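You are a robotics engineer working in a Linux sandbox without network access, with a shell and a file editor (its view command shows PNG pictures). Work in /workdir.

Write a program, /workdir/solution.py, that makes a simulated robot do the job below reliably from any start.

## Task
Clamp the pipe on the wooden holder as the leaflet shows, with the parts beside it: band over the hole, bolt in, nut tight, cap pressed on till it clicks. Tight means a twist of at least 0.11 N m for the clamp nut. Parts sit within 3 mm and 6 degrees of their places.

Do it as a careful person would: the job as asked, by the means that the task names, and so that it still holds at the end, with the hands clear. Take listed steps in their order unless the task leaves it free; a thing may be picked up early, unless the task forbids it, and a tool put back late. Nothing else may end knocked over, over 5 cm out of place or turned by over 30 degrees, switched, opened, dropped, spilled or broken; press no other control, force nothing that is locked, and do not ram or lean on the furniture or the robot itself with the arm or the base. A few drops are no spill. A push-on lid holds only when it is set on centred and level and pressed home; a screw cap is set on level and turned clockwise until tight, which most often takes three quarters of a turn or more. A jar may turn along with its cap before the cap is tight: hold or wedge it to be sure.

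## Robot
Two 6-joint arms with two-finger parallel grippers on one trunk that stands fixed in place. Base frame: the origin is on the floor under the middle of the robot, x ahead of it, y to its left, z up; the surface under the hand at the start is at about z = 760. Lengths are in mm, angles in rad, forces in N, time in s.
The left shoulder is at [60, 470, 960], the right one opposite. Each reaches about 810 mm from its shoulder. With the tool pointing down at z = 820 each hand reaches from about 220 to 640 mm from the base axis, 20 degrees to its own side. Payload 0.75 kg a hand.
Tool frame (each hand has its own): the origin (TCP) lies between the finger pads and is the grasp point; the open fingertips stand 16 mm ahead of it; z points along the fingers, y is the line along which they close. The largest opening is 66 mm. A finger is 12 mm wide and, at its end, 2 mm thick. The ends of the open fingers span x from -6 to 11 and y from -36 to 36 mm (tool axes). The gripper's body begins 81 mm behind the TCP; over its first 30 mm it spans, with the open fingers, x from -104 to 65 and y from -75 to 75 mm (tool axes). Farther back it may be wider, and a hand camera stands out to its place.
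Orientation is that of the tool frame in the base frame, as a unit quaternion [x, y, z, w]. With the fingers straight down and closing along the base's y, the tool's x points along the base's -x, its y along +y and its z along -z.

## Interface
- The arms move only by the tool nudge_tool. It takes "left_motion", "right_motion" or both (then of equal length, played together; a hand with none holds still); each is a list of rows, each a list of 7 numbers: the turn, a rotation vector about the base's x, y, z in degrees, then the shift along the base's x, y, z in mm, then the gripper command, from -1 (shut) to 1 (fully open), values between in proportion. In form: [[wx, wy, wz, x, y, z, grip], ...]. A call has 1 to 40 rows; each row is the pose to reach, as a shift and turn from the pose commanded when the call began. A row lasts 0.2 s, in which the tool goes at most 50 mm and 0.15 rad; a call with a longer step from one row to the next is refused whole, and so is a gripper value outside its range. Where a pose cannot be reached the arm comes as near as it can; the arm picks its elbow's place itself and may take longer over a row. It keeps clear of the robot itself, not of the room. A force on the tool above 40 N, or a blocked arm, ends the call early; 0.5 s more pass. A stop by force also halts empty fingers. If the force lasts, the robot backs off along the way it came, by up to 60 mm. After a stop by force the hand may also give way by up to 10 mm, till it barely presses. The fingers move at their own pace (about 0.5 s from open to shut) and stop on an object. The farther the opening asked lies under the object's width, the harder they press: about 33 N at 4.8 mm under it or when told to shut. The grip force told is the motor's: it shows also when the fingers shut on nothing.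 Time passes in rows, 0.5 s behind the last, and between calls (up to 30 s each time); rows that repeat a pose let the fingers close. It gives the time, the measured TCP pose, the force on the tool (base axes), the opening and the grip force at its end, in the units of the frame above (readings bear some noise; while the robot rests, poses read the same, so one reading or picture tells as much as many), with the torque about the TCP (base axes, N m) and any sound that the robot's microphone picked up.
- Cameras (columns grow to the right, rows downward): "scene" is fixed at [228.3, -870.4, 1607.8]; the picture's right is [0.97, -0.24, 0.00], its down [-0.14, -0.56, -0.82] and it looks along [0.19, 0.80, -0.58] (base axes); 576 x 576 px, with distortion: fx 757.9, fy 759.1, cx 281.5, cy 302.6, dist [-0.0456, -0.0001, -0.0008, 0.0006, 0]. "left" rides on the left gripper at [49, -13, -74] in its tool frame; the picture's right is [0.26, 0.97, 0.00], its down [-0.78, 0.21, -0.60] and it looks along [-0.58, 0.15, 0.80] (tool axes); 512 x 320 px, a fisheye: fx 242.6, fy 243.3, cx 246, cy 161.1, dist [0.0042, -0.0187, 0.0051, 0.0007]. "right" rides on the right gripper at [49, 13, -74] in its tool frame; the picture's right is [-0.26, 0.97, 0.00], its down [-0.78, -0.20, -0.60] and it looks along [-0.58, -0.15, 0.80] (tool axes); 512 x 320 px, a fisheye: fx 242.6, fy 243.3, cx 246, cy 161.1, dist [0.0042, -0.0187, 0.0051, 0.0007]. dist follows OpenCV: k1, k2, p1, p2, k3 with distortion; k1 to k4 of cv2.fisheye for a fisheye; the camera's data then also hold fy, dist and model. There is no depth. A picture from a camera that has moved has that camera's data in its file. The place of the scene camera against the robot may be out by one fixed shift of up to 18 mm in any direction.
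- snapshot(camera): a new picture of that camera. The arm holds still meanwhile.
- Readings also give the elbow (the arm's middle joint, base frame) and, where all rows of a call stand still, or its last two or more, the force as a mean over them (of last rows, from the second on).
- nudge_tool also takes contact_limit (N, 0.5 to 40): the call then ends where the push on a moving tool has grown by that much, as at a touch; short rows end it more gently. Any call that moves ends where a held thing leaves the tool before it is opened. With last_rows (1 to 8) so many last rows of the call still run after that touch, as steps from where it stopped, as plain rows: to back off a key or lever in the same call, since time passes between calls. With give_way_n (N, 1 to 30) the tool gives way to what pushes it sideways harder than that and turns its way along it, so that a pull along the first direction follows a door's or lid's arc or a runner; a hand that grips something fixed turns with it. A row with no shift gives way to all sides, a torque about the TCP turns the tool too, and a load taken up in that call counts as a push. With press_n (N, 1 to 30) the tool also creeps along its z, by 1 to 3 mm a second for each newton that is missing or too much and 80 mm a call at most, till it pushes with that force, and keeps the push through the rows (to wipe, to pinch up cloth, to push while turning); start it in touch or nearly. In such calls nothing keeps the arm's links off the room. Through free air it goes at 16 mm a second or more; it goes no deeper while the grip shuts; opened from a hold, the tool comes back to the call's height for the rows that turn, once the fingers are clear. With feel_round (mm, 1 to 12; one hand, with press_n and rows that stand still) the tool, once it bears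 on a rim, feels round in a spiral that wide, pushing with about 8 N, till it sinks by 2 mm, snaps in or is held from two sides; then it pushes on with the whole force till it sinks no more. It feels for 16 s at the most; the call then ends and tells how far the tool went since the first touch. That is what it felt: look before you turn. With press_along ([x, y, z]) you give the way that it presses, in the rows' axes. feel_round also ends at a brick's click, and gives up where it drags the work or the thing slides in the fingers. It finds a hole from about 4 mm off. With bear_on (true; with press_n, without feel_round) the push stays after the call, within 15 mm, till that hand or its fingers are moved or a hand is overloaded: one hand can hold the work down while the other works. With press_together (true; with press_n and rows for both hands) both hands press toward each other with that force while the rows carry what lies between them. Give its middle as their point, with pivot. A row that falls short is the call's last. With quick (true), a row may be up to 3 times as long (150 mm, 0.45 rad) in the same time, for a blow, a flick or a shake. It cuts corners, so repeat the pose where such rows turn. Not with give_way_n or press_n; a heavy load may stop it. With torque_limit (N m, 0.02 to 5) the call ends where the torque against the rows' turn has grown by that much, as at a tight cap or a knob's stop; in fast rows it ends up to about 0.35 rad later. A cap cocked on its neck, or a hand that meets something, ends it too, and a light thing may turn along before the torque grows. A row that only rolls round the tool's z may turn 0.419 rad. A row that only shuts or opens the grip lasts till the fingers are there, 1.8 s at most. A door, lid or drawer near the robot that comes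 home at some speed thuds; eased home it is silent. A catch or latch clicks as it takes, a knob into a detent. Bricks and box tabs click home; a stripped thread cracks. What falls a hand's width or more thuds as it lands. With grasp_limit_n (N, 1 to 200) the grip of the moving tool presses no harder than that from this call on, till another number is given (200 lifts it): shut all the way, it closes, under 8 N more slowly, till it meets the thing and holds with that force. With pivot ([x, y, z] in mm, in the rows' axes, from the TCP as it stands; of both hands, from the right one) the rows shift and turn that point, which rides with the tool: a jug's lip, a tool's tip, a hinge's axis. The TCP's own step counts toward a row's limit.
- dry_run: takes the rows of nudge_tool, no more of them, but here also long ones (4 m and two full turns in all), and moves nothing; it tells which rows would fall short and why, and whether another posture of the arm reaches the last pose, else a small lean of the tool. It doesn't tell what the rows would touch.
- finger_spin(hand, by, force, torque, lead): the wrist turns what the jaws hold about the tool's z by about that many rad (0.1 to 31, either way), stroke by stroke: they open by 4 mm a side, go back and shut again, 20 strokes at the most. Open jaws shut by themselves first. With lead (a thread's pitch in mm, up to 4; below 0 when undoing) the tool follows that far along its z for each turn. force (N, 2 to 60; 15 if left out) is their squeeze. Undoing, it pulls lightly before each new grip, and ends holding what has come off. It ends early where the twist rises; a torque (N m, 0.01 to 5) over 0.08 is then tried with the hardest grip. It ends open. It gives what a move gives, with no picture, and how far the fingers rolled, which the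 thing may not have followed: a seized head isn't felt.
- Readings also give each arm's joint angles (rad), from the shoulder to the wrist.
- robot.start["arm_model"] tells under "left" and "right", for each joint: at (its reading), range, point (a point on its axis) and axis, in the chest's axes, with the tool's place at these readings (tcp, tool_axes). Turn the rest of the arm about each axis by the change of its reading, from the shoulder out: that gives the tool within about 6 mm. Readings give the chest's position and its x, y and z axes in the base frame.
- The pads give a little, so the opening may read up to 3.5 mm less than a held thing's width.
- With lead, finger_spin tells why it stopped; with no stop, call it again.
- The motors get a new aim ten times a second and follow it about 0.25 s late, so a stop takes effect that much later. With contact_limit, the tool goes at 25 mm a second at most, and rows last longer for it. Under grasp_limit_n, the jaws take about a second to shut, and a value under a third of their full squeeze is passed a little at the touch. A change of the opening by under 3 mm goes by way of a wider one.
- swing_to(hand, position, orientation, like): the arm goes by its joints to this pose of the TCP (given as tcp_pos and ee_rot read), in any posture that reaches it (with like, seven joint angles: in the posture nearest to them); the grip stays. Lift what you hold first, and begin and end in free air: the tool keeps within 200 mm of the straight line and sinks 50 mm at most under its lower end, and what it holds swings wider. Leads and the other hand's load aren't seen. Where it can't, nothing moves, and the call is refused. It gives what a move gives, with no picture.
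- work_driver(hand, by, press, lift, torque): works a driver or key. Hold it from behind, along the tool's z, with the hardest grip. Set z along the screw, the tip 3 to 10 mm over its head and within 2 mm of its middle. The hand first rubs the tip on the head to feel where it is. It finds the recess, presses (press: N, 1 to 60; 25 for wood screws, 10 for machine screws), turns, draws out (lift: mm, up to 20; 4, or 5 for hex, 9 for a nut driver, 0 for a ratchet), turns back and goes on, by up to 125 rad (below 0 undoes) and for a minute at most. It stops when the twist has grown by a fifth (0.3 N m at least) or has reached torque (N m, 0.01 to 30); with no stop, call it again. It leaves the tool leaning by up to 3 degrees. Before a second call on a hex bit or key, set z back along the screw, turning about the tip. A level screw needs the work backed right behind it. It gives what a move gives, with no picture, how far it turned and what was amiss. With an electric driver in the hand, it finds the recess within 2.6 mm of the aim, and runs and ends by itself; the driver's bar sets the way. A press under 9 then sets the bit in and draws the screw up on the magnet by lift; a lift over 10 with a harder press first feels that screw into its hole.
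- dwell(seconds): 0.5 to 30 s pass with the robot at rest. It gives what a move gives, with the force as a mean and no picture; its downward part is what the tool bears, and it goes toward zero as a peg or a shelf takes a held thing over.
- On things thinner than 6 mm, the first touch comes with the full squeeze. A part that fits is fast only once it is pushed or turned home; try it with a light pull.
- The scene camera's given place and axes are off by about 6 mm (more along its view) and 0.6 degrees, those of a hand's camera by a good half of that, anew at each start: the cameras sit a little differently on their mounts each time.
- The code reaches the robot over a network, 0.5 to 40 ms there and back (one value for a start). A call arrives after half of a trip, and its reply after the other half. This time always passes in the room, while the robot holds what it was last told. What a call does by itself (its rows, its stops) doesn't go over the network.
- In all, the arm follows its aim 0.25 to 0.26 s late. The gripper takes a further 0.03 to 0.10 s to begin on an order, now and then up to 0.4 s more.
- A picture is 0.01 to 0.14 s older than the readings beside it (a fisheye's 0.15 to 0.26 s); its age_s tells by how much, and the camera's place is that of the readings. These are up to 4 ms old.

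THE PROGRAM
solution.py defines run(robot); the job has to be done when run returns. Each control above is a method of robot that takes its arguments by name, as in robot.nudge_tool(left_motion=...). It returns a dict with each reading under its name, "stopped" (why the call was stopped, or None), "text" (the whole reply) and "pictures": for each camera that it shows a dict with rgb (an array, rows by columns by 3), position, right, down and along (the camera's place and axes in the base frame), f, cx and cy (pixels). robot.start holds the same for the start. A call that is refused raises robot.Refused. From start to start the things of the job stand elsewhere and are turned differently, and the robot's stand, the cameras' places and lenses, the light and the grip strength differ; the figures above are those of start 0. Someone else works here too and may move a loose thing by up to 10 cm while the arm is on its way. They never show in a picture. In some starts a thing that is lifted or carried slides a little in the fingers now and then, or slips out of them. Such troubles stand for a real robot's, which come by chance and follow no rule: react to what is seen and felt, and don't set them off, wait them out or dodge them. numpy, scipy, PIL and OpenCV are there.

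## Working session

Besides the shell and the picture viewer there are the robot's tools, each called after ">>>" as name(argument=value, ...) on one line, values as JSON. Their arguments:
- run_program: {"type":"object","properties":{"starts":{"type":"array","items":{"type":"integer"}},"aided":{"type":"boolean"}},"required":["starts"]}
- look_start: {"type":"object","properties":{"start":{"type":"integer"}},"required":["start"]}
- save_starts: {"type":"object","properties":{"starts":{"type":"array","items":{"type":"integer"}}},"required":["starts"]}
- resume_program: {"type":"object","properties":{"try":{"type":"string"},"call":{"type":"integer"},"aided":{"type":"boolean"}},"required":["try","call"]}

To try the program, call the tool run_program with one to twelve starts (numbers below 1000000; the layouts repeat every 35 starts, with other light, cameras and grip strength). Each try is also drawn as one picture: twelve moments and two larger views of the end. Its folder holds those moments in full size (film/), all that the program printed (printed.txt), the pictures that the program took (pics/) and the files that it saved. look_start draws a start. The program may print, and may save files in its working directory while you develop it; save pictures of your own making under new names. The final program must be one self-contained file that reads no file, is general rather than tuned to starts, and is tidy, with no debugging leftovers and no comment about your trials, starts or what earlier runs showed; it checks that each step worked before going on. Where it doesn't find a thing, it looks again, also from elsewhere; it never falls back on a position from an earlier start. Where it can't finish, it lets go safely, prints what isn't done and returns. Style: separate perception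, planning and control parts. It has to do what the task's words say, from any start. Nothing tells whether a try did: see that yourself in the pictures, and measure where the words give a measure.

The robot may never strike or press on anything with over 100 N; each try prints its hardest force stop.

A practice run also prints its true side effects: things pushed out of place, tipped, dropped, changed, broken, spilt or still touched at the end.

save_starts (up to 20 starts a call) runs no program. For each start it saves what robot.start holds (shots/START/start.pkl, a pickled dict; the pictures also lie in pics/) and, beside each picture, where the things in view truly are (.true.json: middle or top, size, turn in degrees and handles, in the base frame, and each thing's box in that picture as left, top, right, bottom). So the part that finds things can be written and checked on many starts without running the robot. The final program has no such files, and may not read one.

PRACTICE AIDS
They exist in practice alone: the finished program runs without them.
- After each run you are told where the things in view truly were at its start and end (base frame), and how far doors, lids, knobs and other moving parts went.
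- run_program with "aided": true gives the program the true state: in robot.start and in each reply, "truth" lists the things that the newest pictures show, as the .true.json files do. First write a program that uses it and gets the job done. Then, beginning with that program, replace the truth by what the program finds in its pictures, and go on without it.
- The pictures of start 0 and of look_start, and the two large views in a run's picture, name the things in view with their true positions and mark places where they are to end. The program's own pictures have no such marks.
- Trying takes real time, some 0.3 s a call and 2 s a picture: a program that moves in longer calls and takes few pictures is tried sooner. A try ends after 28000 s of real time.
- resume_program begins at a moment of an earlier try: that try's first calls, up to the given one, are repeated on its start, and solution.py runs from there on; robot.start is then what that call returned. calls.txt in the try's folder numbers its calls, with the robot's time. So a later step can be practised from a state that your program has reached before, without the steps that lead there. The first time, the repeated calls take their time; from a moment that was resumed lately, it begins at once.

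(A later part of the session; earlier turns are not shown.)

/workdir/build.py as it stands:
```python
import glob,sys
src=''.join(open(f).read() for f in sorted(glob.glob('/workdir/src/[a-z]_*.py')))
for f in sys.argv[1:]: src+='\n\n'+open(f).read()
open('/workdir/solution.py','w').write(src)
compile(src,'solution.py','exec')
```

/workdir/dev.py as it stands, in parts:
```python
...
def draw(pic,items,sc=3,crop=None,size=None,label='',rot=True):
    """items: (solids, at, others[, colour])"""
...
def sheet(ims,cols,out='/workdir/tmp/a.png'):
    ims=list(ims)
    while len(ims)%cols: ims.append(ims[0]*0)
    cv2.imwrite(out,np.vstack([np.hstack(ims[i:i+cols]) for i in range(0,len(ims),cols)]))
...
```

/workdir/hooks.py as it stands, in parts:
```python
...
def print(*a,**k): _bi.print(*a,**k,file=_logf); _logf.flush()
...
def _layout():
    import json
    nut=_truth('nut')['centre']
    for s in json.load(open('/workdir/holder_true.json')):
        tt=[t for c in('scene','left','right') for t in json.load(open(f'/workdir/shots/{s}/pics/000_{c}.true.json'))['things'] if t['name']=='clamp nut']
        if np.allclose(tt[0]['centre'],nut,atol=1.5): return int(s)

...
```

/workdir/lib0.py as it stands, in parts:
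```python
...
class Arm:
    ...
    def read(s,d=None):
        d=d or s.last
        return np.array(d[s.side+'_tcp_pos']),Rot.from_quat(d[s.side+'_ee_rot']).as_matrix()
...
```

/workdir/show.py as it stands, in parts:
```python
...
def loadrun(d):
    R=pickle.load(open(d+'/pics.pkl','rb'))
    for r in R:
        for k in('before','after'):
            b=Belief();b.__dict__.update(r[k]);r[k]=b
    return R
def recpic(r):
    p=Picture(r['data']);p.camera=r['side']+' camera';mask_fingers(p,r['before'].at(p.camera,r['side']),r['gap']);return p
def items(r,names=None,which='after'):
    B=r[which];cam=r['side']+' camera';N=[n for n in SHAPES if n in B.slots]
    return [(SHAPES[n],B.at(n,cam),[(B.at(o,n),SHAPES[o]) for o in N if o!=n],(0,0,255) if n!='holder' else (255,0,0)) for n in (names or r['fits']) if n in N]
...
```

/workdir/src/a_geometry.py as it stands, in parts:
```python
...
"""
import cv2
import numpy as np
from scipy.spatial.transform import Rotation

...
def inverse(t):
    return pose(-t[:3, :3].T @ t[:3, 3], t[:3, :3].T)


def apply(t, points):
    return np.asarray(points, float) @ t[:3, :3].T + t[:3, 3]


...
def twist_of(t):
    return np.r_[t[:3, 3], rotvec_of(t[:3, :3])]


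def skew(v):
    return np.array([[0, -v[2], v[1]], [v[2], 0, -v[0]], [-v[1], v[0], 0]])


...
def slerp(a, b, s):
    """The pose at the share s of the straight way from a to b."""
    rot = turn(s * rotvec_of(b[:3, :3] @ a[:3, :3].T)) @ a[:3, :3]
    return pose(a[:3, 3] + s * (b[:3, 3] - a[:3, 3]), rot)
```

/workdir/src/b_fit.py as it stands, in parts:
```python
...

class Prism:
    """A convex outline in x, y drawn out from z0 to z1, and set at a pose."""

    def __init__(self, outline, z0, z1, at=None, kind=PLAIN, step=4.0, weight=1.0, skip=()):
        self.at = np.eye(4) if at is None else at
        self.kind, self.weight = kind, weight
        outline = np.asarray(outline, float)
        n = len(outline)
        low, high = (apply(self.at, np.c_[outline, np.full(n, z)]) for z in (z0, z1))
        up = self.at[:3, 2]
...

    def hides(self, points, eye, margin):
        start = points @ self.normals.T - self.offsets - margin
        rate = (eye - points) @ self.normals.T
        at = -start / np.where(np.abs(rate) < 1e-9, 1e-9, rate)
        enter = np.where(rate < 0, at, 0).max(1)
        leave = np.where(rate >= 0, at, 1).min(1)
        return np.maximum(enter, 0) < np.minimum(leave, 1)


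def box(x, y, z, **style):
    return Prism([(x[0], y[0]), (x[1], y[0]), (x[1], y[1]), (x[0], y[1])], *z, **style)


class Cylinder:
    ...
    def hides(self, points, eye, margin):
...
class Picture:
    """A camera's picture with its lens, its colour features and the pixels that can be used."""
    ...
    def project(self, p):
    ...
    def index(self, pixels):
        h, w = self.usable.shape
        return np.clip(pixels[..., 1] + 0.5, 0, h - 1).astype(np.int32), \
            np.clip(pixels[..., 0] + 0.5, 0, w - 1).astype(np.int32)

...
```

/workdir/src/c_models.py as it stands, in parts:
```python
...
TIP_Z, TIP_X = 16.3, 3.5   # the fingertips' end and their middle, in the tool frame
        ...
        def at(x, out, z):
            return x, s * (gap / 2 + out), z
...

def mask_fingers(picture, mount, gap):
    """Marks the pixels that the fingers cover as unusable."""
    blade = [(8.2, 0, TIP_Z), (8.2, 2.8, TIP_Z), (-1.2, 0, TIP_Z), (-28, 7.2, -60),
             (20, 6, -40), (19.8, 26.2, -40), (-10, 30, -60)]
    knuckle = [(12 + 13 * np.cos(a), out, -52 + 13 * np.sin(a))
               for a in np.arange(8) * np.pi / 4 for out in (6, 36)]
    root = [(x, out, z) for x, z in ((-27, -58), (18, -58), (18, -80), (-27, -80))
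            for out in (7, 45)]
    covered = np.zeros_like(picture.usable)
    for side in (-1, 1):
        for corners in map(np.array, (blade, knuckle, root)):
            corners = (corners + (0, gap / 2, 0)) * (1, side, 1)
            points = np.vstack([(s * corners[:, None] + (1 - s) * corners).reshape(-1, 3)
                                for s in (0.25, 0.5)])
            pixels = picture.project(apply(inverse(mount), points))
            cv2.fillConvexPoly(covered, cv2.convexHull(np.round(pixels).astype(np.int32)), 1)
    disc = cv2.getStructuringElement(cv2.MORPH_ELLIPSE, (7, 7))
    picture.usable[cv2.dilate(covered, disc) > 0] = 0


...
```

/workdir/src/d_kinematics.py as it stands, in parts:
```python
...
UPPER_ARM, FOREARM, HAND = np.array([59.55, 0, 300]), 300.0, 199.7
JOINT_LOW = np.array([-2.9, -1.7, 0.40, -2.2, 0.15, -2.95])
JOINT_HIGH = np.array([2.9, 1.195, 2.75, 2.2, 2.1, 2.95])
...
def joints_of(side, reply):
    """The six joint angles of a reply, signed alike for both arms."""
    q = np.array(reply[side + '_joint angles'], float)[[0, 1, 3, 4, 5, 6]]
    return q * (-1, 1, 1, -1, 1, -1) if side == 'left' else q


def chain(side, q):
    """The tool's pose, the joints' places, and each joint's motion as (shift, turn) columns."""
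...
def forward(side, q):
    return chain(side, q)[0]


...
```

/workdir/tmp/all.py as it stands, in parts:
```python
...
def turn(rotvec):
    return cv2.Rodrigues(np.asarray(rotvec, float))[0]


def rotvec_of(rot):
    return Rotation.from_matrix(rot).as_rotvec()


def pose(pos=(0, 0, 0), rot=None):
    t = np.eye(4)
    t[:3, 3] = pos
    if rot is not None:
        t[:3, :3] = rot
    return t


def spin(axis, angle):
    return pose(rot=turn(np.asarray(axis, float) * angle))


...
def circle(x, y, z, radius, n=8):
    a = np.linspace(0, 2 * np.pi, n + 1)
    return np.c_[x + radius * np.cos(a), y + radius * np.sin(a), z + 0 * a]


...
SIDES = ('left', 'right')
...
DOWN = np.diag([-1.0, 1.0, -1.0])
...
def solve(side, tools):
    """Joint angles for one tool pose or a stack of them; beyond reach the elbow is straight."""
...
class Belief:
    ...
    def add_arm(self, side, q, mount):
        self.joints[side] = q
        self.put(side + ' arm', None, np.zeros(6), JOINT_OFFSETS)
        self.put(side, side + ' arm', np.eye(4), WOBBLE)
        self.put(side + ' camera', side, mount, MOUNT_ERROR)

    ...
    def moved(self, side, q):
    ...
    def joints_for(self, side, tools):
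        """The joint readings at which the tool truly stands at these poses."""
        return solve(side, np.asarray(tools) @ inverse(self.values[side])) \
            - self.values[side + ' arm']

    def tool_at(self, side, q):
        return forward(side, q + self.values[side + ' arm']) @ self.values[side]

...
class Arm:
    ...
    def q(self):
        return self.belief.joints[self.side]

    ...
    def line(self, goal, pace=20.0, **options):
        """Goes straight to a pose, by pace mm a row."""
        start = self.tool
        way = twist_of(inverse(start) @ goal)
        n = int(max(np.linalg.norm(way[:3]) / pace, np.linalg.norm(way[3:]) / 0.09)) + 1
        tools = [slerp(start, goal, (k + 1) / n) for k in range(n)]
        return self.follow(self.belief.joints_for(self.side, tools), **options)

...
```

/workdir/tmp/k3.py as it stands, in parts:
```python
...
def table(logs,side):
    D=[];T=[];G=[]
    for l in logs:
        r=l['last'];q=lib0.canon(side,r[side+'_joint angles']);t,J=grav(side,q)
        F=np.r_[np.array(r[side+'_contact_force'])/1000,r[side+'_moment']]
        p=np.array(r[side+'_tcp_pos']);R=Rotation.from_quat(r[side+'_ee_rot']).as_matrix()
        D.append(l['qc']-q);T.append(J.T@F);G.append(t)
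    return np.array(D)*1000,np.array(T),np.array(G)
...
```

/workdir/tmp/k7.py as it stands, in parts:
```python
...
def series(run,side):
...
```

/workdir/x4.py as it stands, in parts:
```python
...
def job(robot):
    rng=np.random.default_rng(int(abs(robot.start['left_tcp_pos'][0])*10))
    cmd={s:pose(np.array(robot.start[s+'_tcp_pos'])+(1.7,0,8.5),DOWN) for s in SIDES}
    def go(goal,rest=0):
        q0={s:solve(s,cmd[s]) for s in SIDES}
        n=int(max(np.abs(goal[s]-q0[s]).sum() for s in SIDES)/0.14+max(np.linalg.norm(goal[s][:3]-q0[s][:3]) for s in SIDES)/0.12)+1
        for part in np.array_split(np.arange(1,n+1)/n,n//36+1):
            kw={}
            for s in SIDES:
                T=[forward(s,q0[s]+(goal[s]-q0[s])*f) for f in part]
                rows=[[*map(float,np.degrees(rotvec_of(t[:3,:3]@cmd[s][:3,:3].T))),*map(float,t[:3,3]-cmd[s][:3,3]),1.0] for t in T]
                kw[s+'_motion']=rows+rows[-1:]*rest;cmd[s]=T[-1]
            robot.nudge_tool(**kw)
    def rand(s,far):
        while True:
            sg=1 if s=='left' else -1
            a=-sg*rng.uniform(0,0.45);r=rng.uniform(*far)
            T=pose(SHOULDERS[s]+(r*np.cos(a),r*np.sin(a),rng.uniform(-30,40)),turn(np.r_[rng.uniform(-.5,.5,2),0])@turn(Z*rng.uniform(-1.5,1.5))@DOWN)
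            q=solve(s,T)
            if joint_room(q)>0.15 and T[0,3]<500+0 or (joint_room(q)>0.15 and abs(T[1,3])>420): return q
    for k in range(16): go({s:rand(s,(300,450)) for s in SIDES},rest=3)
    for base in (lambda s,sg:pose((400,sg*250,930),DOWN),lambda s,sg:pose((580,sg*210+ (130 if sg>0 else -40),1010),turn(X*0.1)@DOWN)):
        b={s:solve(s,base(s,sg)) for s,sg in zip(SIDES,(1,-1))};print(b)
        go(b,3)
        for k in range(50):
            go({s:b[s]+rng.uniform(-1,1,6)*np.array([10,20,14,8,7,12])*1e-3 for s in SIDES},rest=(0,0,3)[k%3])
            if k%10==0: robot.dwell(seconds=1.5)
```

View /workdir/tmp/a.png

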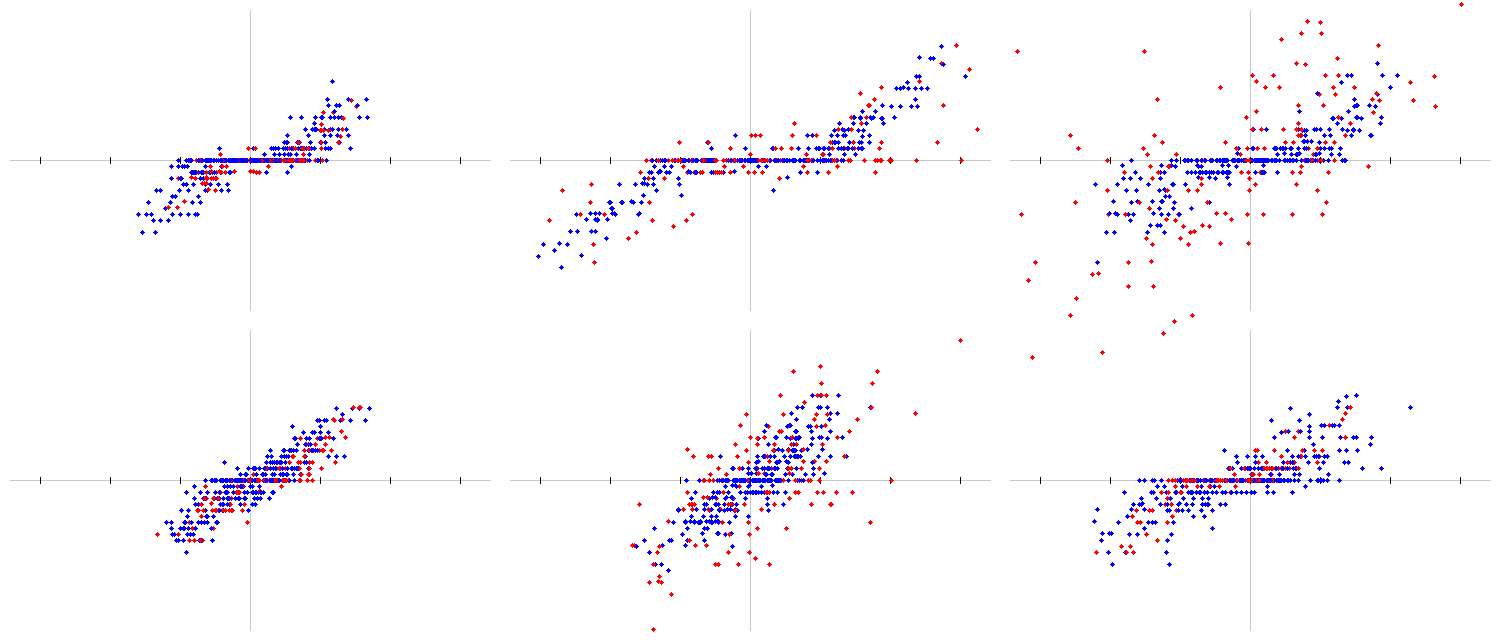

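```bash
cd /workdir && python3 - <<'E'
s=open('x4.py').read()
s=s.replace("def go(goal,rest=0):","def go(goal,rest=0,wig=0):")
s=s.replace("                rows=[[","                if wig: T=[T[-1]@spin(Z,wig)]+T\n                rows=[[")
s=s.replace("for k in range(16)","for k in range(0)")
s=s.replace("pose((580,sg*210+ (130 if sg>0 else -40),1010),turn(X*0.1)@DOWN)","pose((590,sg*330,960),turn(X*0.1)@DOWN)")
s=s.replace("rest=(0,0,3)[k%3])","rest=(0,2)[k%2],wig=W)").replace("            if k%10==0: robot.dwell(seconds=1.5)\n","")
s=s.replace("    cmd={s","    W={6:0,33:0.02,5:0.05}[_layout()]\n    cmd={s")
s=s.replace("range(50)","range(70)")
open('x4.py','w').write(s)
E
python3 build.py hooks.py x4.py
```

```text
(no output)
```

>>> run_program(starts=[6,33,5], aided=true)

```text
start 6: the program ran to its end; ended at 145 s after 142 calls; force stops 0; side effects: none; picture: runs/014_start6/film.png
truly, at the start (base frame, mm): steel band clamp middle [569.0, -204.0, 773.0], turned -89.0 degrees; short carriage bolt middle [396.0, -206.0, 775.0], turned 85.0 degrees; clamp nut middle [393.0, 32.0, 764.0], turned -132.0 degrees; white end cap middle [474.0, -239.0, 773.0], turned 20.0 degrees; tall socket middle [356.0, -14.0, 792.0], turned -106.0 degrees; clamp leaflet middle [614.0, 88.0, 854.0], turned -81.0 degrees
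truly, at the end (base frame, mm): steel band clamp middle [569.0, -204.0, 773.0], turned -89.0 degrees; short carriage bolt middle [396.0, -206.0, 775.0], turned 85.0 degrees; clamp nut middle [393.0, 32.0, 764.0], turned -132.0 degrees; white end cap middle [474.0, -239.0, 773.0], turned 20.0 degrees; clamp leaflet middle [614.0, 88.0, 854.0], turned -81.0 degrees; green water hose middle [834.0, -318.0, 785.0]; blue bleed cock middle [949.0, -230.0, 885.0], turned to 0.0 degrees (shut 0.0, open 90.0); capped plastic pipe middle [953.0, 287.0, 777.0], turned -10.0 degrees; deep 9/16 inch socket middle [851.0, 601.0, 792.0], turned -78.0 degrees; tall socket middle [356.0, -14.0, 792.0], turned -106.0 degrees; pipe repair clamp sprung half middle [948.0, 496.0, 790.0], turned to 16.4 degrees (shut 0.0, open 60.0); pipe repair clamp middle [942.0, 497.0, 765.0], turned -96.0 degrees; short 5/8 inch socket middle [842.0, 657.0, 802.0], turned -90.0 degrees; red supply valve lever middle [934.0, -60.0, 891.0], turned to 0.0 degrees (shut 0.0, open 90.0)
truly, parts that move: blue bleed cock turns from 0 (shut) to 90 (open) degrees: 0 at the start, 0 to 0 on the way, 0 at the end; pipe repair clamp sprung half turns from 0 (shut) to 60 (open) degrees: 16.4 at the start, 16.4 to 16.4 on the way, 16.4 at the end; red supply valve lever turns from 0 (shut) to 90 (open) degrees: 0 at the start, 0 to 0 on the way, 0 at the end

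start 33: the program ran to its end; ended at 172 s after 142 calls; force stops 0; side effects: none; picture: runs/014_start33/film.png
truly, at the start (base frame, mm): steel band clamp middle [564.0, -147.0, 773.0], turned -58.0 degrees; short carriage bolt middle [337.0, -142.0, 775.0], turned -116.0 degrees; clamp nut middle [311.0, 28.0, 764.0], turned -8.0 degrees; white end cap middle [400.0, -256.0, 773.0], turned 68.0 degrees; tall socket middle [344.0, -62.0, 792.0], turned -68.0 degrees; clamp leaflet middle [604.0, 87.0, 854.0], turned -83.0 degrees
truly, at the end (base frame, mm): steel band clamp middle [564.0, -147.0, 773.0], turned -58.0 degrees; short carriage bolt middle [337.0, -142.0, 775.0], turned -116.0 degrees; clamp nut middle [311.0, 28.0, 764.0], turned -8.0 degrees; white end cap middle [400.0, -256.0, 773.0], turned 68.0 degrees; clamp leaflet middle [604.0, 87.0, 854.0], turned -83.0 degrees; green water hose middle [834.0, -318.0, 785.0]; blue bleed cock middle [949.0, -230.0, 885.0], turned to 0.0 degrees (shut 0.0, open 90.0); tall socket middle [344.0, -62.0, 792.0], turned -68.0 degrees; capped plastic pipe middle [953.0, 287.0, 777.0], turned -10.0 degrees; steel parts dish middle [570.0, -740.0, 981.0], turned -90.0 degrees; pipe repair clamp sprung half middle [948.0, 496.0, 790.0], turned to 16.4 degrees (shut 0.0, open 60.0); pipe repair clamp middle [942.0, 497.0, 765.0], turned -96.0 degrees; red supply valve lever middle [934.0, -60.0, 891.0], turned to 0.0 degrees (shut 0.0, open 90.0)
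truly, parts that move: blue bleed cock turns from 0 (shut) to 90 (open) degrees: 0 at the start, 0 to 0 on the way, 0 at the end; pipe repair clamp sprung half turns from 0 (shut) to 60 (open) degrees: 16.4 at the start, 16.4 to 16.4 on the way, 16.4 at the end; red supply valve lever turns from 0 (shut) to 90 (open) degrees: 0 at the start, 0 to 0 on the way, 0 at the end

start 5: the program ran to its end; ended at 174 s after 142 calls; force stops 0; side effects: none; picture: runs/014_start5/film.png
truly, at the start (base frame, mm): steel band clamp middle [486.0, -145.0, 773.0], turned -110.0 degrees; short carriage bolt middle [389.0, -84.0, 775.0], turned 154.0 degrees; clamp nut middle [299.0, -135.0, 764.0], turned -53.0 degrees; white end cap middle [417.0, -271.0, 773.0], turned 161.0 degrees; tall socket middle [385.0, -18.0, 792.0], turned -80.0 degrees; clamp leaflet middle [633.0, -19.0, 854.0], turned -91.0 degrees
truly, at the end (base frame, mm): steel band clamp middle [486.0, -145.0, 773.0], turned -110.0 degrees; short carriage bolt middle [389.0, -84.0, 775.0], turned 154.0 degrees; clamp nut middle [299.0, -135.0, 764.0], turned -53.0 degrees; white end cap middle [417.0, -271.0, 773.0], turned 161.0 degrees; green water hose middle [834.0, -268.0, 785.0]; clamp leaflet middle [633.0, -19.0, 854.0], turned -91.0 degrees; steel parts dish middle [570.0, -690.0, 981.0], turned -90.0 degrees; tall socket middle [385.0, -18.0, 792.0], turned -80.0 degrees; blue bleed cock middle [949.0, -180.0, 885.0], turned to 0.0 degrees (shut 0.0, open 90.0); capped plastic pipe middle [953.0, 337.0, 777.0], turned -10.0 degrees; hose quick connector middle [904.0, 75.0, 777.0], turned -11.0 degrees
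truly, parts that move: spare repair clamp sprung half turns from 0 (shut) to 60 (open) degrees: 16.4 at the start, 16.4 to 16.4 on the way, 16.4 at the end; blue bleed cock turns from 0 (shut) to 90 (open) degrees: 0 at the start, 0 to 0 on the way, 0 at the end
```

```bash
cd /workdir/tmp && export OMP_NUM_THREADS=1 && cat > k12.py <<'E'
from k7 import *
np.set_printoptions(precision=1,suppress=True,linewidth=220)
im=np.full((720,1800,3),255,np.uint8)
for row,s in enumerate((6,33,5)):
  out=[]
  for side in SIDES:
    D=series('/workdir/runs/014_start%d'%s,side)
    for col,part in (((255,0,0),[d for d in D[5:] if d['q'][2]>1.2][2:-1]),((0,0,255),D[-68:])):
        Q=np.array([d['q'] for d in part])*1e3;QC=np.array([solve(side,d['cmd']) for d in part])*1e3
        dQ=np.diff(Q,axis=0);l=(QC-Q)[1:];sd=[];pl=[]
        for j in range(6):
            m=np.abs(dQ[:,j])>2.4;A=np.c_[np.ones(m.sum()),np.sign(dQ[m,j])];c=np.linalg.lstsq(A,l[m,j],rcond=None)[0];sd.append((A@c-l[m,j]).std());pl.append(c[1])
            ox,oy=150+300*j,120+240*row;cv2.line(im,(ox-140,oy),(ox+140,oy),(200,200,200))
            for a,b in zip(l[:,j]-c[0],dQ[:,j]): cv2.circle(im,(int(ox+4.5*(a+b)),int(oy-5*b)),2,col,-1)
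        print(s,side,round(part[0]['q'][2],2),'play',np.array(pl),'sd',np.array(sd))
cv2.imwrite('a.png',im)
E
python3 k12.py
```

```text
6 left 1.72 play [ 4.7 10.4  4.4  1.1  0.3  4.6] sd [1.2 2.6 5.  2.3 2.9 3.7]
6 left 0.7 play [ 5.8 11.8  1.7  1.8 -2.3  3.8] sd [0.5 4.8 9.7 2.4 7.1 2.6]
6 right 1.74 play [ 4.6 11.1  6.5  1.6 -0.6  3.8] sd [1.8 1.9 3.5 2.2 2.6 3.5]
6 right 0.85 play [ 4.5 10.4  1.8  1.7 -2.   4.7] sd [1.8 5.7 6.3 1.9 3.6 2. ]
33 left 1.73 play [ 4.2 10.   5.2  0.   0.  -0.1] sd [1.5 2.4 2.9 1.8 2.7 3.2]
33 left 0.71 play [ 4.5  9.6 -0.5  0.6 -2.6 -0.2] sd [1.6 5.3 9.4 1.8 4.8 2.5]
33 right 1.74 play [ 3.6 10.4  6.3  1.3 -0.9 -1.3] sd [1.2 1.7 3.4 2.1 3.2 2.4]
33 right 0.83 play [ 4.2  9.7  1.3  0.8 -1.8 -0.6] sd [1.8 3.4 6.3 1.6 4.4 2.3]
5 left 1.72 play [ 3.   9.9  5.2  0.3 -0.8 -0.9] sd [1.4 2.  3.  2.1 2.7 3.4]
5 left 0.68 play [ 3.1 10.6  0.5  0.1 -2.1  0.1] sd [1.2 3.1 6.9 2.  4.2 2.2]
5 right 1.74 play [ 3.5  9.1  4.9  0.3 -0.2 -1.1] sd [1.6 2.2 3.5 1.3 2.3 2.9]
5 right 0.83 play [ 3.7 11.   2.7  1.1 -1.3 -0.7] sd [1.3 2.3 5.1 1.6 3.1 2.2]
```

```bash
cd /workdir/tmp && export OMP_NUM_THREADS=1 && cat > k13.py <<'E'
from k7 import *
np.set_printoptions(precision=1,suppress=True,linewidth=220)
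# regress the change of the joints on the change of the commanded joints for steps, and look at task space
for s in (6,33):
  for side in SIDES:
    D=series('/workdir/runs/014_start%d'%s,side)
    for part in ([d for d in D[5:] if d['q'][2]>1.2][2:-1],D[-68:]):
        Q=np.array([d['q'] for d in part]);C=np.array([d['cmd'] for d in part]);rest=np.array([d['rest'] for d in part])
        best=[]
        for rho in (0,0.003,0.005,0.007,0.01):
          for alpha in (1,0.8,0.6,0.4):
            R=C[0,:3,:3];C2=C.copy()
            for i in range(len(C)):
                e=rotvec_of(C[i,:3,:3]@R.T);n=np.linalg.norm(e)
                R=turn(e*max(0,n-rho)/(n+1e-9)*alpha)@R;C2[i,:3,:3]=R
            QC=solve(side,C2)*1e3;q=Q*1e3;sd=[];pl=[]
            for j in range(6):
                f=lambda x:np.clip(q[:-1,j],QC[1:,j]-x[0]-abs(x[1]),QC[1:,j]-x[0]+abs(x[1]))-q[1:,j]
                r=least_squares(f,[np.mean(QC[:,j]-q[:,j]),3]);sd.append(r.fun.std());pl.append(abs(r.x[1]))
            best.append((np.sum(np.square(sd)),rho,alpha,np.array(sd),np.array(pl)))
        print(s,side,'plain',best[0][3:],'best',min(best,key=lambda b:b[0])[1:])
E
python3 k13.py
```

```text
6 left plain (array([1.2, 1.7, 2.9, 2.3, 2.9, 2.9]), array([ 5.4, 10.5,  7.7,  2.5,  1.3,  5.3])) best (0, 1, array([1.2, 1.7, 2.9, 2.3, 2.9, 2.9]), array([ 5.4, 10.5,  7.7,  2.5,  1.3,  5.3]))
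6 left plain (array([0.7, 2.6, 8.4, 1.9, 4.9, 2.2]), array([ 6.4, 16.4,  7.5,  2.5,  7. ,  5.9])) best (0.005, 1, array([0.7, 2.3, 7.2, 1.7, 5.3, 2.3]), array([ 6.3, 14.6, 15.3,  0.7, 14.1,  4. ]))
6 right plain (array([1. , 1.5, 2.6, 1.9, 2.7, 2.4]), array([ 5.1, 11.7,  7.9,  2.4,  0.5,  5.5])) best (0, 1, array([1. , 1.5, 2.6, 1.9, 2.7, 2.4]), array([ 5.1, 11.7,  7.9,  2.4,  0.5,  5.5]))
6 right plain (array([1.1, 2.5, 5.4, 1.6, 3.9, 1.6]), array([ 5.3, 14.6,  5.5,  2.4,  1.5,  5.4])) best (0, 1, array([1.1, 2.5, 5.4, 1.6, 3.9, 1.6]), array([ 5.3, 14.6,  5.5,  2.4,  1.5,  5.4]))
33 left plain (array([1.1, 1.6, 2.1, 1.9, 2.4, 2.9]), array([ 5.1, 10.7,  6.1,  0.8,  1.1,  1.5])) best (0, 1, array([1.1, 1.6, 2.1, 1.9, 2.4, 2.9]), array([ 5.1, 10.7,  6.1,  0.8,  1.1,  1.5]))
33 left plain (array([1.1, 3.2, 7.4, 1.7, 5.3, 2.5]), array([ 4.8, 12.3,  6.4,  1.1,  1.1,  0.7])) best (0, 1, array([1.1, 3.2, 7.4, 1.7, 5.3, 2.5]), array([ 4.8, 12.3,  6.4,  1.1,  1.1,  0.7]))
33 right plain (array([1.2, 1.2, 1.9, 1.9, 3. , 2.7]), array([ 4.1, 10.3,  8.2,  1.8,  0.6,  0. ])) best (0, 1, array([1.2, 1.2, 1.9, 1.9, 3. , 2.7]), array([ 4.1, 10.3,  8.2,  1.8,  0.6,  0. ]))
33 right plain (array([1.4, 2. , 4.8, 1.4, 4.6, 2.5]), array([ 4.8, 12.2,  5.5,  1.2,  0.7,  0. ])) best (0, 1, array([1.4, 2. , 4.8, 1.4, 4.6, 2.5]), array([ 4.8, 12.2,  5.5,  1.2,  0.7,  0. ]))
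```

```bash
cd /workdir
cat > src/k_control.py <<'E'

# ======================================================================================
# Control
# ======================================================================================

PLAY = np.array([5.0, 11, 7.5, 2.2, 1.0, 5.0]) * 1e-3   # an aim leads by this before its joint moves
SCATTER = np.array([1.2, 1.7, 2.5, 0, 0, 0]) * 1e-3      # how surely a big joint stops where it should
OPEN_GAP = 66.0
STILL = (np.zeros(3), np.zeros(3))


def sag(q):
    """How far gravity pulls the joints from their aims."""
    return np.array([0, 0.012 * np.sin(q[1] + 0.2) + 0.010 * np.sin(q[1] + q[2]), 0.009, 0, 0, 0])


class Arm:
    """Moves one arm; poses are true poses of the tool in the base frame.

    The joints are springs with friction. lead tells how far each spring is wound; it is learned
    anew in free air and only reckoned on while the hand touches something.
    """

    def __init__(self, robot, belief, side):
        self.robot, self.belief, self.side = robot, belief, side
        self.lead, self.holding = np.zeros(6), None
        self.reply = robot.start
        self.grip = float(np.clip(2 * self.gap / OPEN_GAP - 1, -1, 1))
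        picture = Picture(robot.start['pictures'][side])
        belief.add_arm(side, self._read(), inverse(forward(side, self._read())) @ picture.told)
        self.target = self.q

    @property
    def q(self):
        return self.belief.joints[self.side]

    @property
    def tool(self):
        return self.belief.at(self.side)

    @property
    def gap(self):
        return self.reply[self.side + '_finger_gap']

    @property
    def force(self):
        return np.array(self.reply[self.side + '_contact_force'])

    def _read(self):
        """The joint angles, refined by the finer reading of the tool's place."""
        q = joints_of(self.side, self.reply)
        tool, _, motion = chain(self.side, q)
        rate = motion[:3] - skew(tool[:3, 3]) @ motion[3:]
        miss = self.reply[self.side + '_tcp_pos'] - tool[:3, 3]
        return q + rate.T @ np.linalg.solve(rate @ rate.T + 200 ** 2 * np.eye(3), miss)

    def take(self, reply, aim=None, touching=False):
        """Takes in a reply; aim is where the joints were last told to go, if that is known."""
        self.reply, before = reply, self.q
        q = self._read()
        self.belief.moved(self.side, q)
        if aim is None:
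            self.lead, self.target = np.zeros(6), q
            return
        self.lead = aim + sag(q) - q
        if not touching:
            way = q - before
            self.lead = np.where(np.abs(way) > 0.0022, np.sign(way) * PLAY,
                                 np.clip(self.lead, -PLAY, PLAY))

    def _nudge(self, rows, **options):
        rows = [[*map(float, np.r_[np.degrees(r), s]), self.grip] for r, s in rows]
        return self.robot.nudge_tool(**{self.side + '_motion': rows}, **options)

    def _aim_at(self, aims, touching=False, **options):
        """Plays joint aims as rows; tells whether they all ran."""
        start = forward(self.side, self.q + self.lead - sag(self.q))
        tools = [forward(self.side, aim) for aim in aims]
        reply = self._nudge([(rotvec_of(t[:3, :3] @ start[:3, :3].T), t[:3, 3] - start[:3, 3])
                             for t in tools], **options)
        self.take(reply, None if reply['stopped'] else aims[-1], touching)
        return not reply['stopped']

    def follow(self, path, rest=0, touching=False, **options):
        """Goes through joint readings, leading each joint by the play of its friction."""
        last = self.target if touching else self.q
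        for part in np.array_split(path, len(path) // 34 + 1):
            lead, aims = np.clip(self.lead, -PLAY, PLAY), []
            for q in part:
                share = np.minimum(0.9, np.abs(q - last) / 0.002)
                lead = lead + (np.sign(q - last) * PLAY - lead) * share
                lead = np.where(q == last, 0.6 * lead, lead)
                last = self.target = q
                aims.append(q + lead - sag(q))
            if not self._aim_at(aims + aims[-1:] * rest, touching, **options):
                return False
        return True

    def line(self, goal, pace=20.0, touching=False, **options):
        """Goes straight to a pose, by pace mm a row."""
        start = self.belief.tool_at(self.side, self.target) if touching else self.tool
        way = twist_of(inverse(start) @ goal)
        n = int(max(np.linalg.norm(way[:3]) / pace, np.linalg.norm(way[3:]) / 0.08)) + 1
        path = self.belief.joints_for(self.side, [slerp(start, goal, (k + 1) / n) for k in range(n)])
        path[:, 2] = np.maximum(path[:, 2], STRAIGHTEST)
        return self.follow(path, touching=touching, **options)

    def _errors(self, goal, point):
        """A point's miss of its goal, with turns counted at 30 mm, and its rate by the joints."""
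        tool, motion = self.tool, chain(self.side, self.q + self.belief.values[self.side + ' arm'])[2]
        spot = apply(tool, point)
        return np.r_[apply(goal, point) - spot, 30 * rotvec_of(goal[:3, :3] @ tool[:3, :3].T)], \
            np.vstack([motion[:3] - skew(spot) @ motion[3:], 30 * motion[3:]])

    def miss(self, goal, point=(0, 0, TIP_Z)):
        return np.linalg.norm(self._errors(goal, point)[0])

    def settle(self, goal, within=1.0, point=(0, 0, TIP_Z), tries=8):
        """Corrects what friction leaves over, sparing the big joints where the wrist will do."""
        for attempt in range(tries):
            miss, rate = self._errors(goal, point)
            if np.linalg.norm(miss) < within * (1 + 0.08 * attempt):
                return True
            options = []
            for used in itertools.product((0, 1), (0, 1), (0, 1), [1], [1], [1]):
                moves = rate * used
                step = np.linalg.solve(moves.T @ moves + 12 ** 2 * np.eye(6), moves.T @ miss) * used
                left = np.sum((miss - rate @ step) ** 2) + np.sum((moves * SCATTER) ** 2)
                options.append((left, step))
            step = min(options, key=lambda option: option[0])[1]
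            step[2] = max(step[2], min(0, STRAIGHTEST - self.q[2]))
            n = int(np.abs(step).sum() / 0.06) + 1
            self.follow(np.linspace(self.q, self.q + step, n + 1)[1:])
        return self.miss(goal, point) < 1.7 * within

    def relax(self):
        """Unwinds the joints, so that the hand stays where it is when it lets go."""
        self.target = self.q
        return self._aim_at([self.q - sag(self.q)] * 2, touching=True)

    def set_gap(self, gap, rows=2, **options):
        self.grip = float(np.clip(2 * gap / OPEN_GAP - 1, -1, 1))
        self._aim_at([self.q + self.lead - sag(self.q)] * rows, touching=True, **options)
        return self.gap

    def press(self, rows, **options):
        """One of the robot's own pressing moves."""
        self.take(self._nudge(rows, **options))
        return self.reply['text']
E
python3 - <<'E'
import re
p='/workdir/src/a_geometry.py';s=open(p).read()
s=s.replace("import cv2\nimport numpy as np\nfrom scipy.spatial.transform","import itertools\n\nimport cv2\nimport numpy as np\nfrom scipy.spatial import ConvexHull\nfrom scipy.spatial.transform")
open(p,'w').write(s)
p='/workdir/src/d_kinematics.py';s=open(p).read()
s=s.replace("JOINT_LOW = np.array([-2.9, -1.7, 0.40,","STRAIGHTEST = 0.45   # the elbow is never told to go straighter\nJOINT_LOW = np.array([-2.9, -1.7, 0.52,")
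open(p,'w').write(s)
p='/workdir/src/b_fit.py';s=open(p).read()
old=s[s.index("    def hides(self, points, eye, margin):\n        start = points @ self.normals.T"):s.index("def box(")]
s=s.replace("\n"+old,"\n\n")
s=s.replace('class Prism:\n','''class Hull:
    """A convex solid round some points, which only hides other things."""

    weight = 0

    def __init__(self, points):
        planes = np.unique(ConvexHull(points).equations.round(4), axis=0)
        self.normals, self.offsets = planes[:, :3], -planes[:, 3]

'''+old+'class Prism(Hull):\n')
open(p,'w').write(s)
p='/workdir/src/c_models.py';s=open(p).read()
old=s[s.index("def mask_fingers"):s.index("    disc = cv2")]
new='''def finger_pieces(gap):
    """The corners of the convex pieces of both fingers, in the tool frame."""
    blade = [(8.2, 0, TIP_Z), (8.2, 2.8, TIP_Z), (-1.2, 0, TIP_Z), (-1.2, 2.8, TIP_Z),
             (-28, 7.2, -60), (20, 6, -40), (19.8, 26.2, -40), (-10, 30, -60)]
    knuckle = [(12 + 13 * np.cos(a), out, -52 + 13 * np.sin(a))
               for a in np.arange(8) * np.pi / 4 for out in (6, 36)]
    root = [(x, out, z) for x, z in ((-27, -58), (18, -58), (18, -80), (-27, -80))
            for out in (7, 45)]
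    return [np.add(corners, (0, gap / 2, 0)) * (1, side, 1)
            for side in (-1, 1) for corners in (blade, knuckle, root)]


def hand_solids(gap):
    """A hand as it stands in the other camera's way."""
    body = [((-32, 66), (-34, 34), (-115, -66)), ((-32, 32), (-75, 75), (-115, -78)),
            ((-104, 38), (-38, 38), (-235, -81))]
    return [Hull(corners) for corners in finger_pieces(gap)] + [box(*b, weight=0) for b in body]


def mask_fingers(picture, mount, gap):
    """Marks the pixels that the fingers cover as unusable."""
    covered = np.zeros_like(picture.usable)
    for corners in finger_pieces(gap):
        points = np.vstack([(s * corners[:, None] + (1 - s) * corners).reshape(-1, 3)
                            for s in (0.25, 0.5)])
        pixels = picture.project(apply(inverse(mount), points))
        cv2.fillConvexPoly(covered, cv2.convexHull(np.round(pixels).astype(np.int32)), 1)
'''
s=s.replace(old,new)
open(p,'w').write(s)
E
sed -n 28,60p src/b_fit.py; ls runs/011_start31/pics | tail -30; python3 - <<'E'
import sys;sys.path.insert(0,'/workdir')
from show import *
R=loadrun('/workdir/runs/011_start31');print([(r['no'],r['side'][0],list(r['fits'])) for r in R])
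E
```

```text
        leave = np.where(rate >= 0, at, 1).min(1)
        return np.maximum(enter, 0) < np.minimum(leave, 1)


class Prism(Hull):
    """A convex outline in x, y drawn out from z0 to z1, and set at a pose."""

    def __init__(self, outline, z0, z1, at=None, kind=PLAIN, step=4.0, weight=1.0, skip=()):
        self.at = np.eye(4) if at is None else at
        self.kind, self.weight = kind, weight
        outline = np.asarray(outline, float)
        n = len(outline)
        low, high = (apply(self.at, np.c_[outline, np.full(n, z)]) for z in (z0, z1))
        up = self.at[:3, 2]
        sides = unit(np.cross(np.roll(low, -1, 0) - low, up))
        self.normals = np.vstack([sides, -up, up])
        self.offsets = np.einsum('ij,ij->i', self.normals, np.vstack([low, low[0], high[0]]))
        self.lines = []
        for i in range(n):
            j = (i + 1) % n
            for a, b, faces in ((low[i], low[j], (i, n)), (high[i], high[j], (i, n + 1)),
                                (low[j], high[j], (i, j))):
                if not set(faces) & set(skip):
                    self.lines.append((along_line(a, b, step), faces))

    def edges(self, eye):
        facing = self.normals @ eye > self.offsets
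        for (points, tangents), (f, g) in self.lines:
            if facing[f] or facing[g]:
                outward = np.tile(unit(self.normals[f] + self.normals[g]), (len(points), 1))
                outline = facing[f] != facing[g]
                yield points, tangents, outward, self.kind if outline else PLAIN, \
                    self.weight * (1.0 if outline else 0.6)
094_right.json
094_right.png
096_right.json
096_right.png
099_right.json
099_right.png
103_right.json
103_right.png
106_right.json
106_right.png
110_right.json
110_right.png
114_right.json
114_right.png
117_right.json
117_right.png
119_right.json
119_right.png
122_right.json
122_right.png
124_right.json
124_right.png
128_right.json
128_right.png
131_right.json
131_right.png
133_right.json
133_right.png
[(78, 'r', ['holder', 'band']), (80, 'r', ['holder', 'band']), (82, 'r', ['holder', 'band']), (85, 'r', ['holder', 'band']), (87, 'r', ['holder', 'band']), (90, 'r', ['bolt', 'holder']), (93, 'r', ['bolt', 'holder']), (95, 'r', ['bolt', 'holder']), (97, 'r', ['nut', 'holder']), (99, 'r', ['nut', 'holder']), (101, 'r', ['nut', 'holder']), (104, 'r', ['cap', 'holder']), (106, 'r', ['cap', 'holder']), (108, 'r', ['cap', 'holder'])]
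```

```bash
cd /workdir && export OMP_NUM_THREADS=1 && cat > tmp/p1.py <<'E'
import sys;sys.path.insert(0,'/workdir')
from show import *
R=loadrun('/workdir/runs/011_start31');ims=[]
for r in R[5:]:
    n=list(r['fits'])[0];p=recpic(r);at=r['after'].at(n,p.camera)
    c=p.project(apply(at,[0,0,{'bolt':14,'nut':4,'cap':13}[n]]));sc={'bolt':4,'nut':6,'cap':3}[n]
    ims.append(np.vstack([draw(p,it,sc,c,(280,300),'%d %s'%(r['no'],n)) for it in([],items(r,[n]))]))
sheet(ims[:6],6);cv2.imwrite('/workdir/tmp/a.png',np.vstack([np.hstack(ims[:6]),np.hstack([i[:300] for i in ims[6:]]+[i[300:] for i in ims[6:]])]))
E
python3 tmp/p1.py
```

```text
(no output)
```

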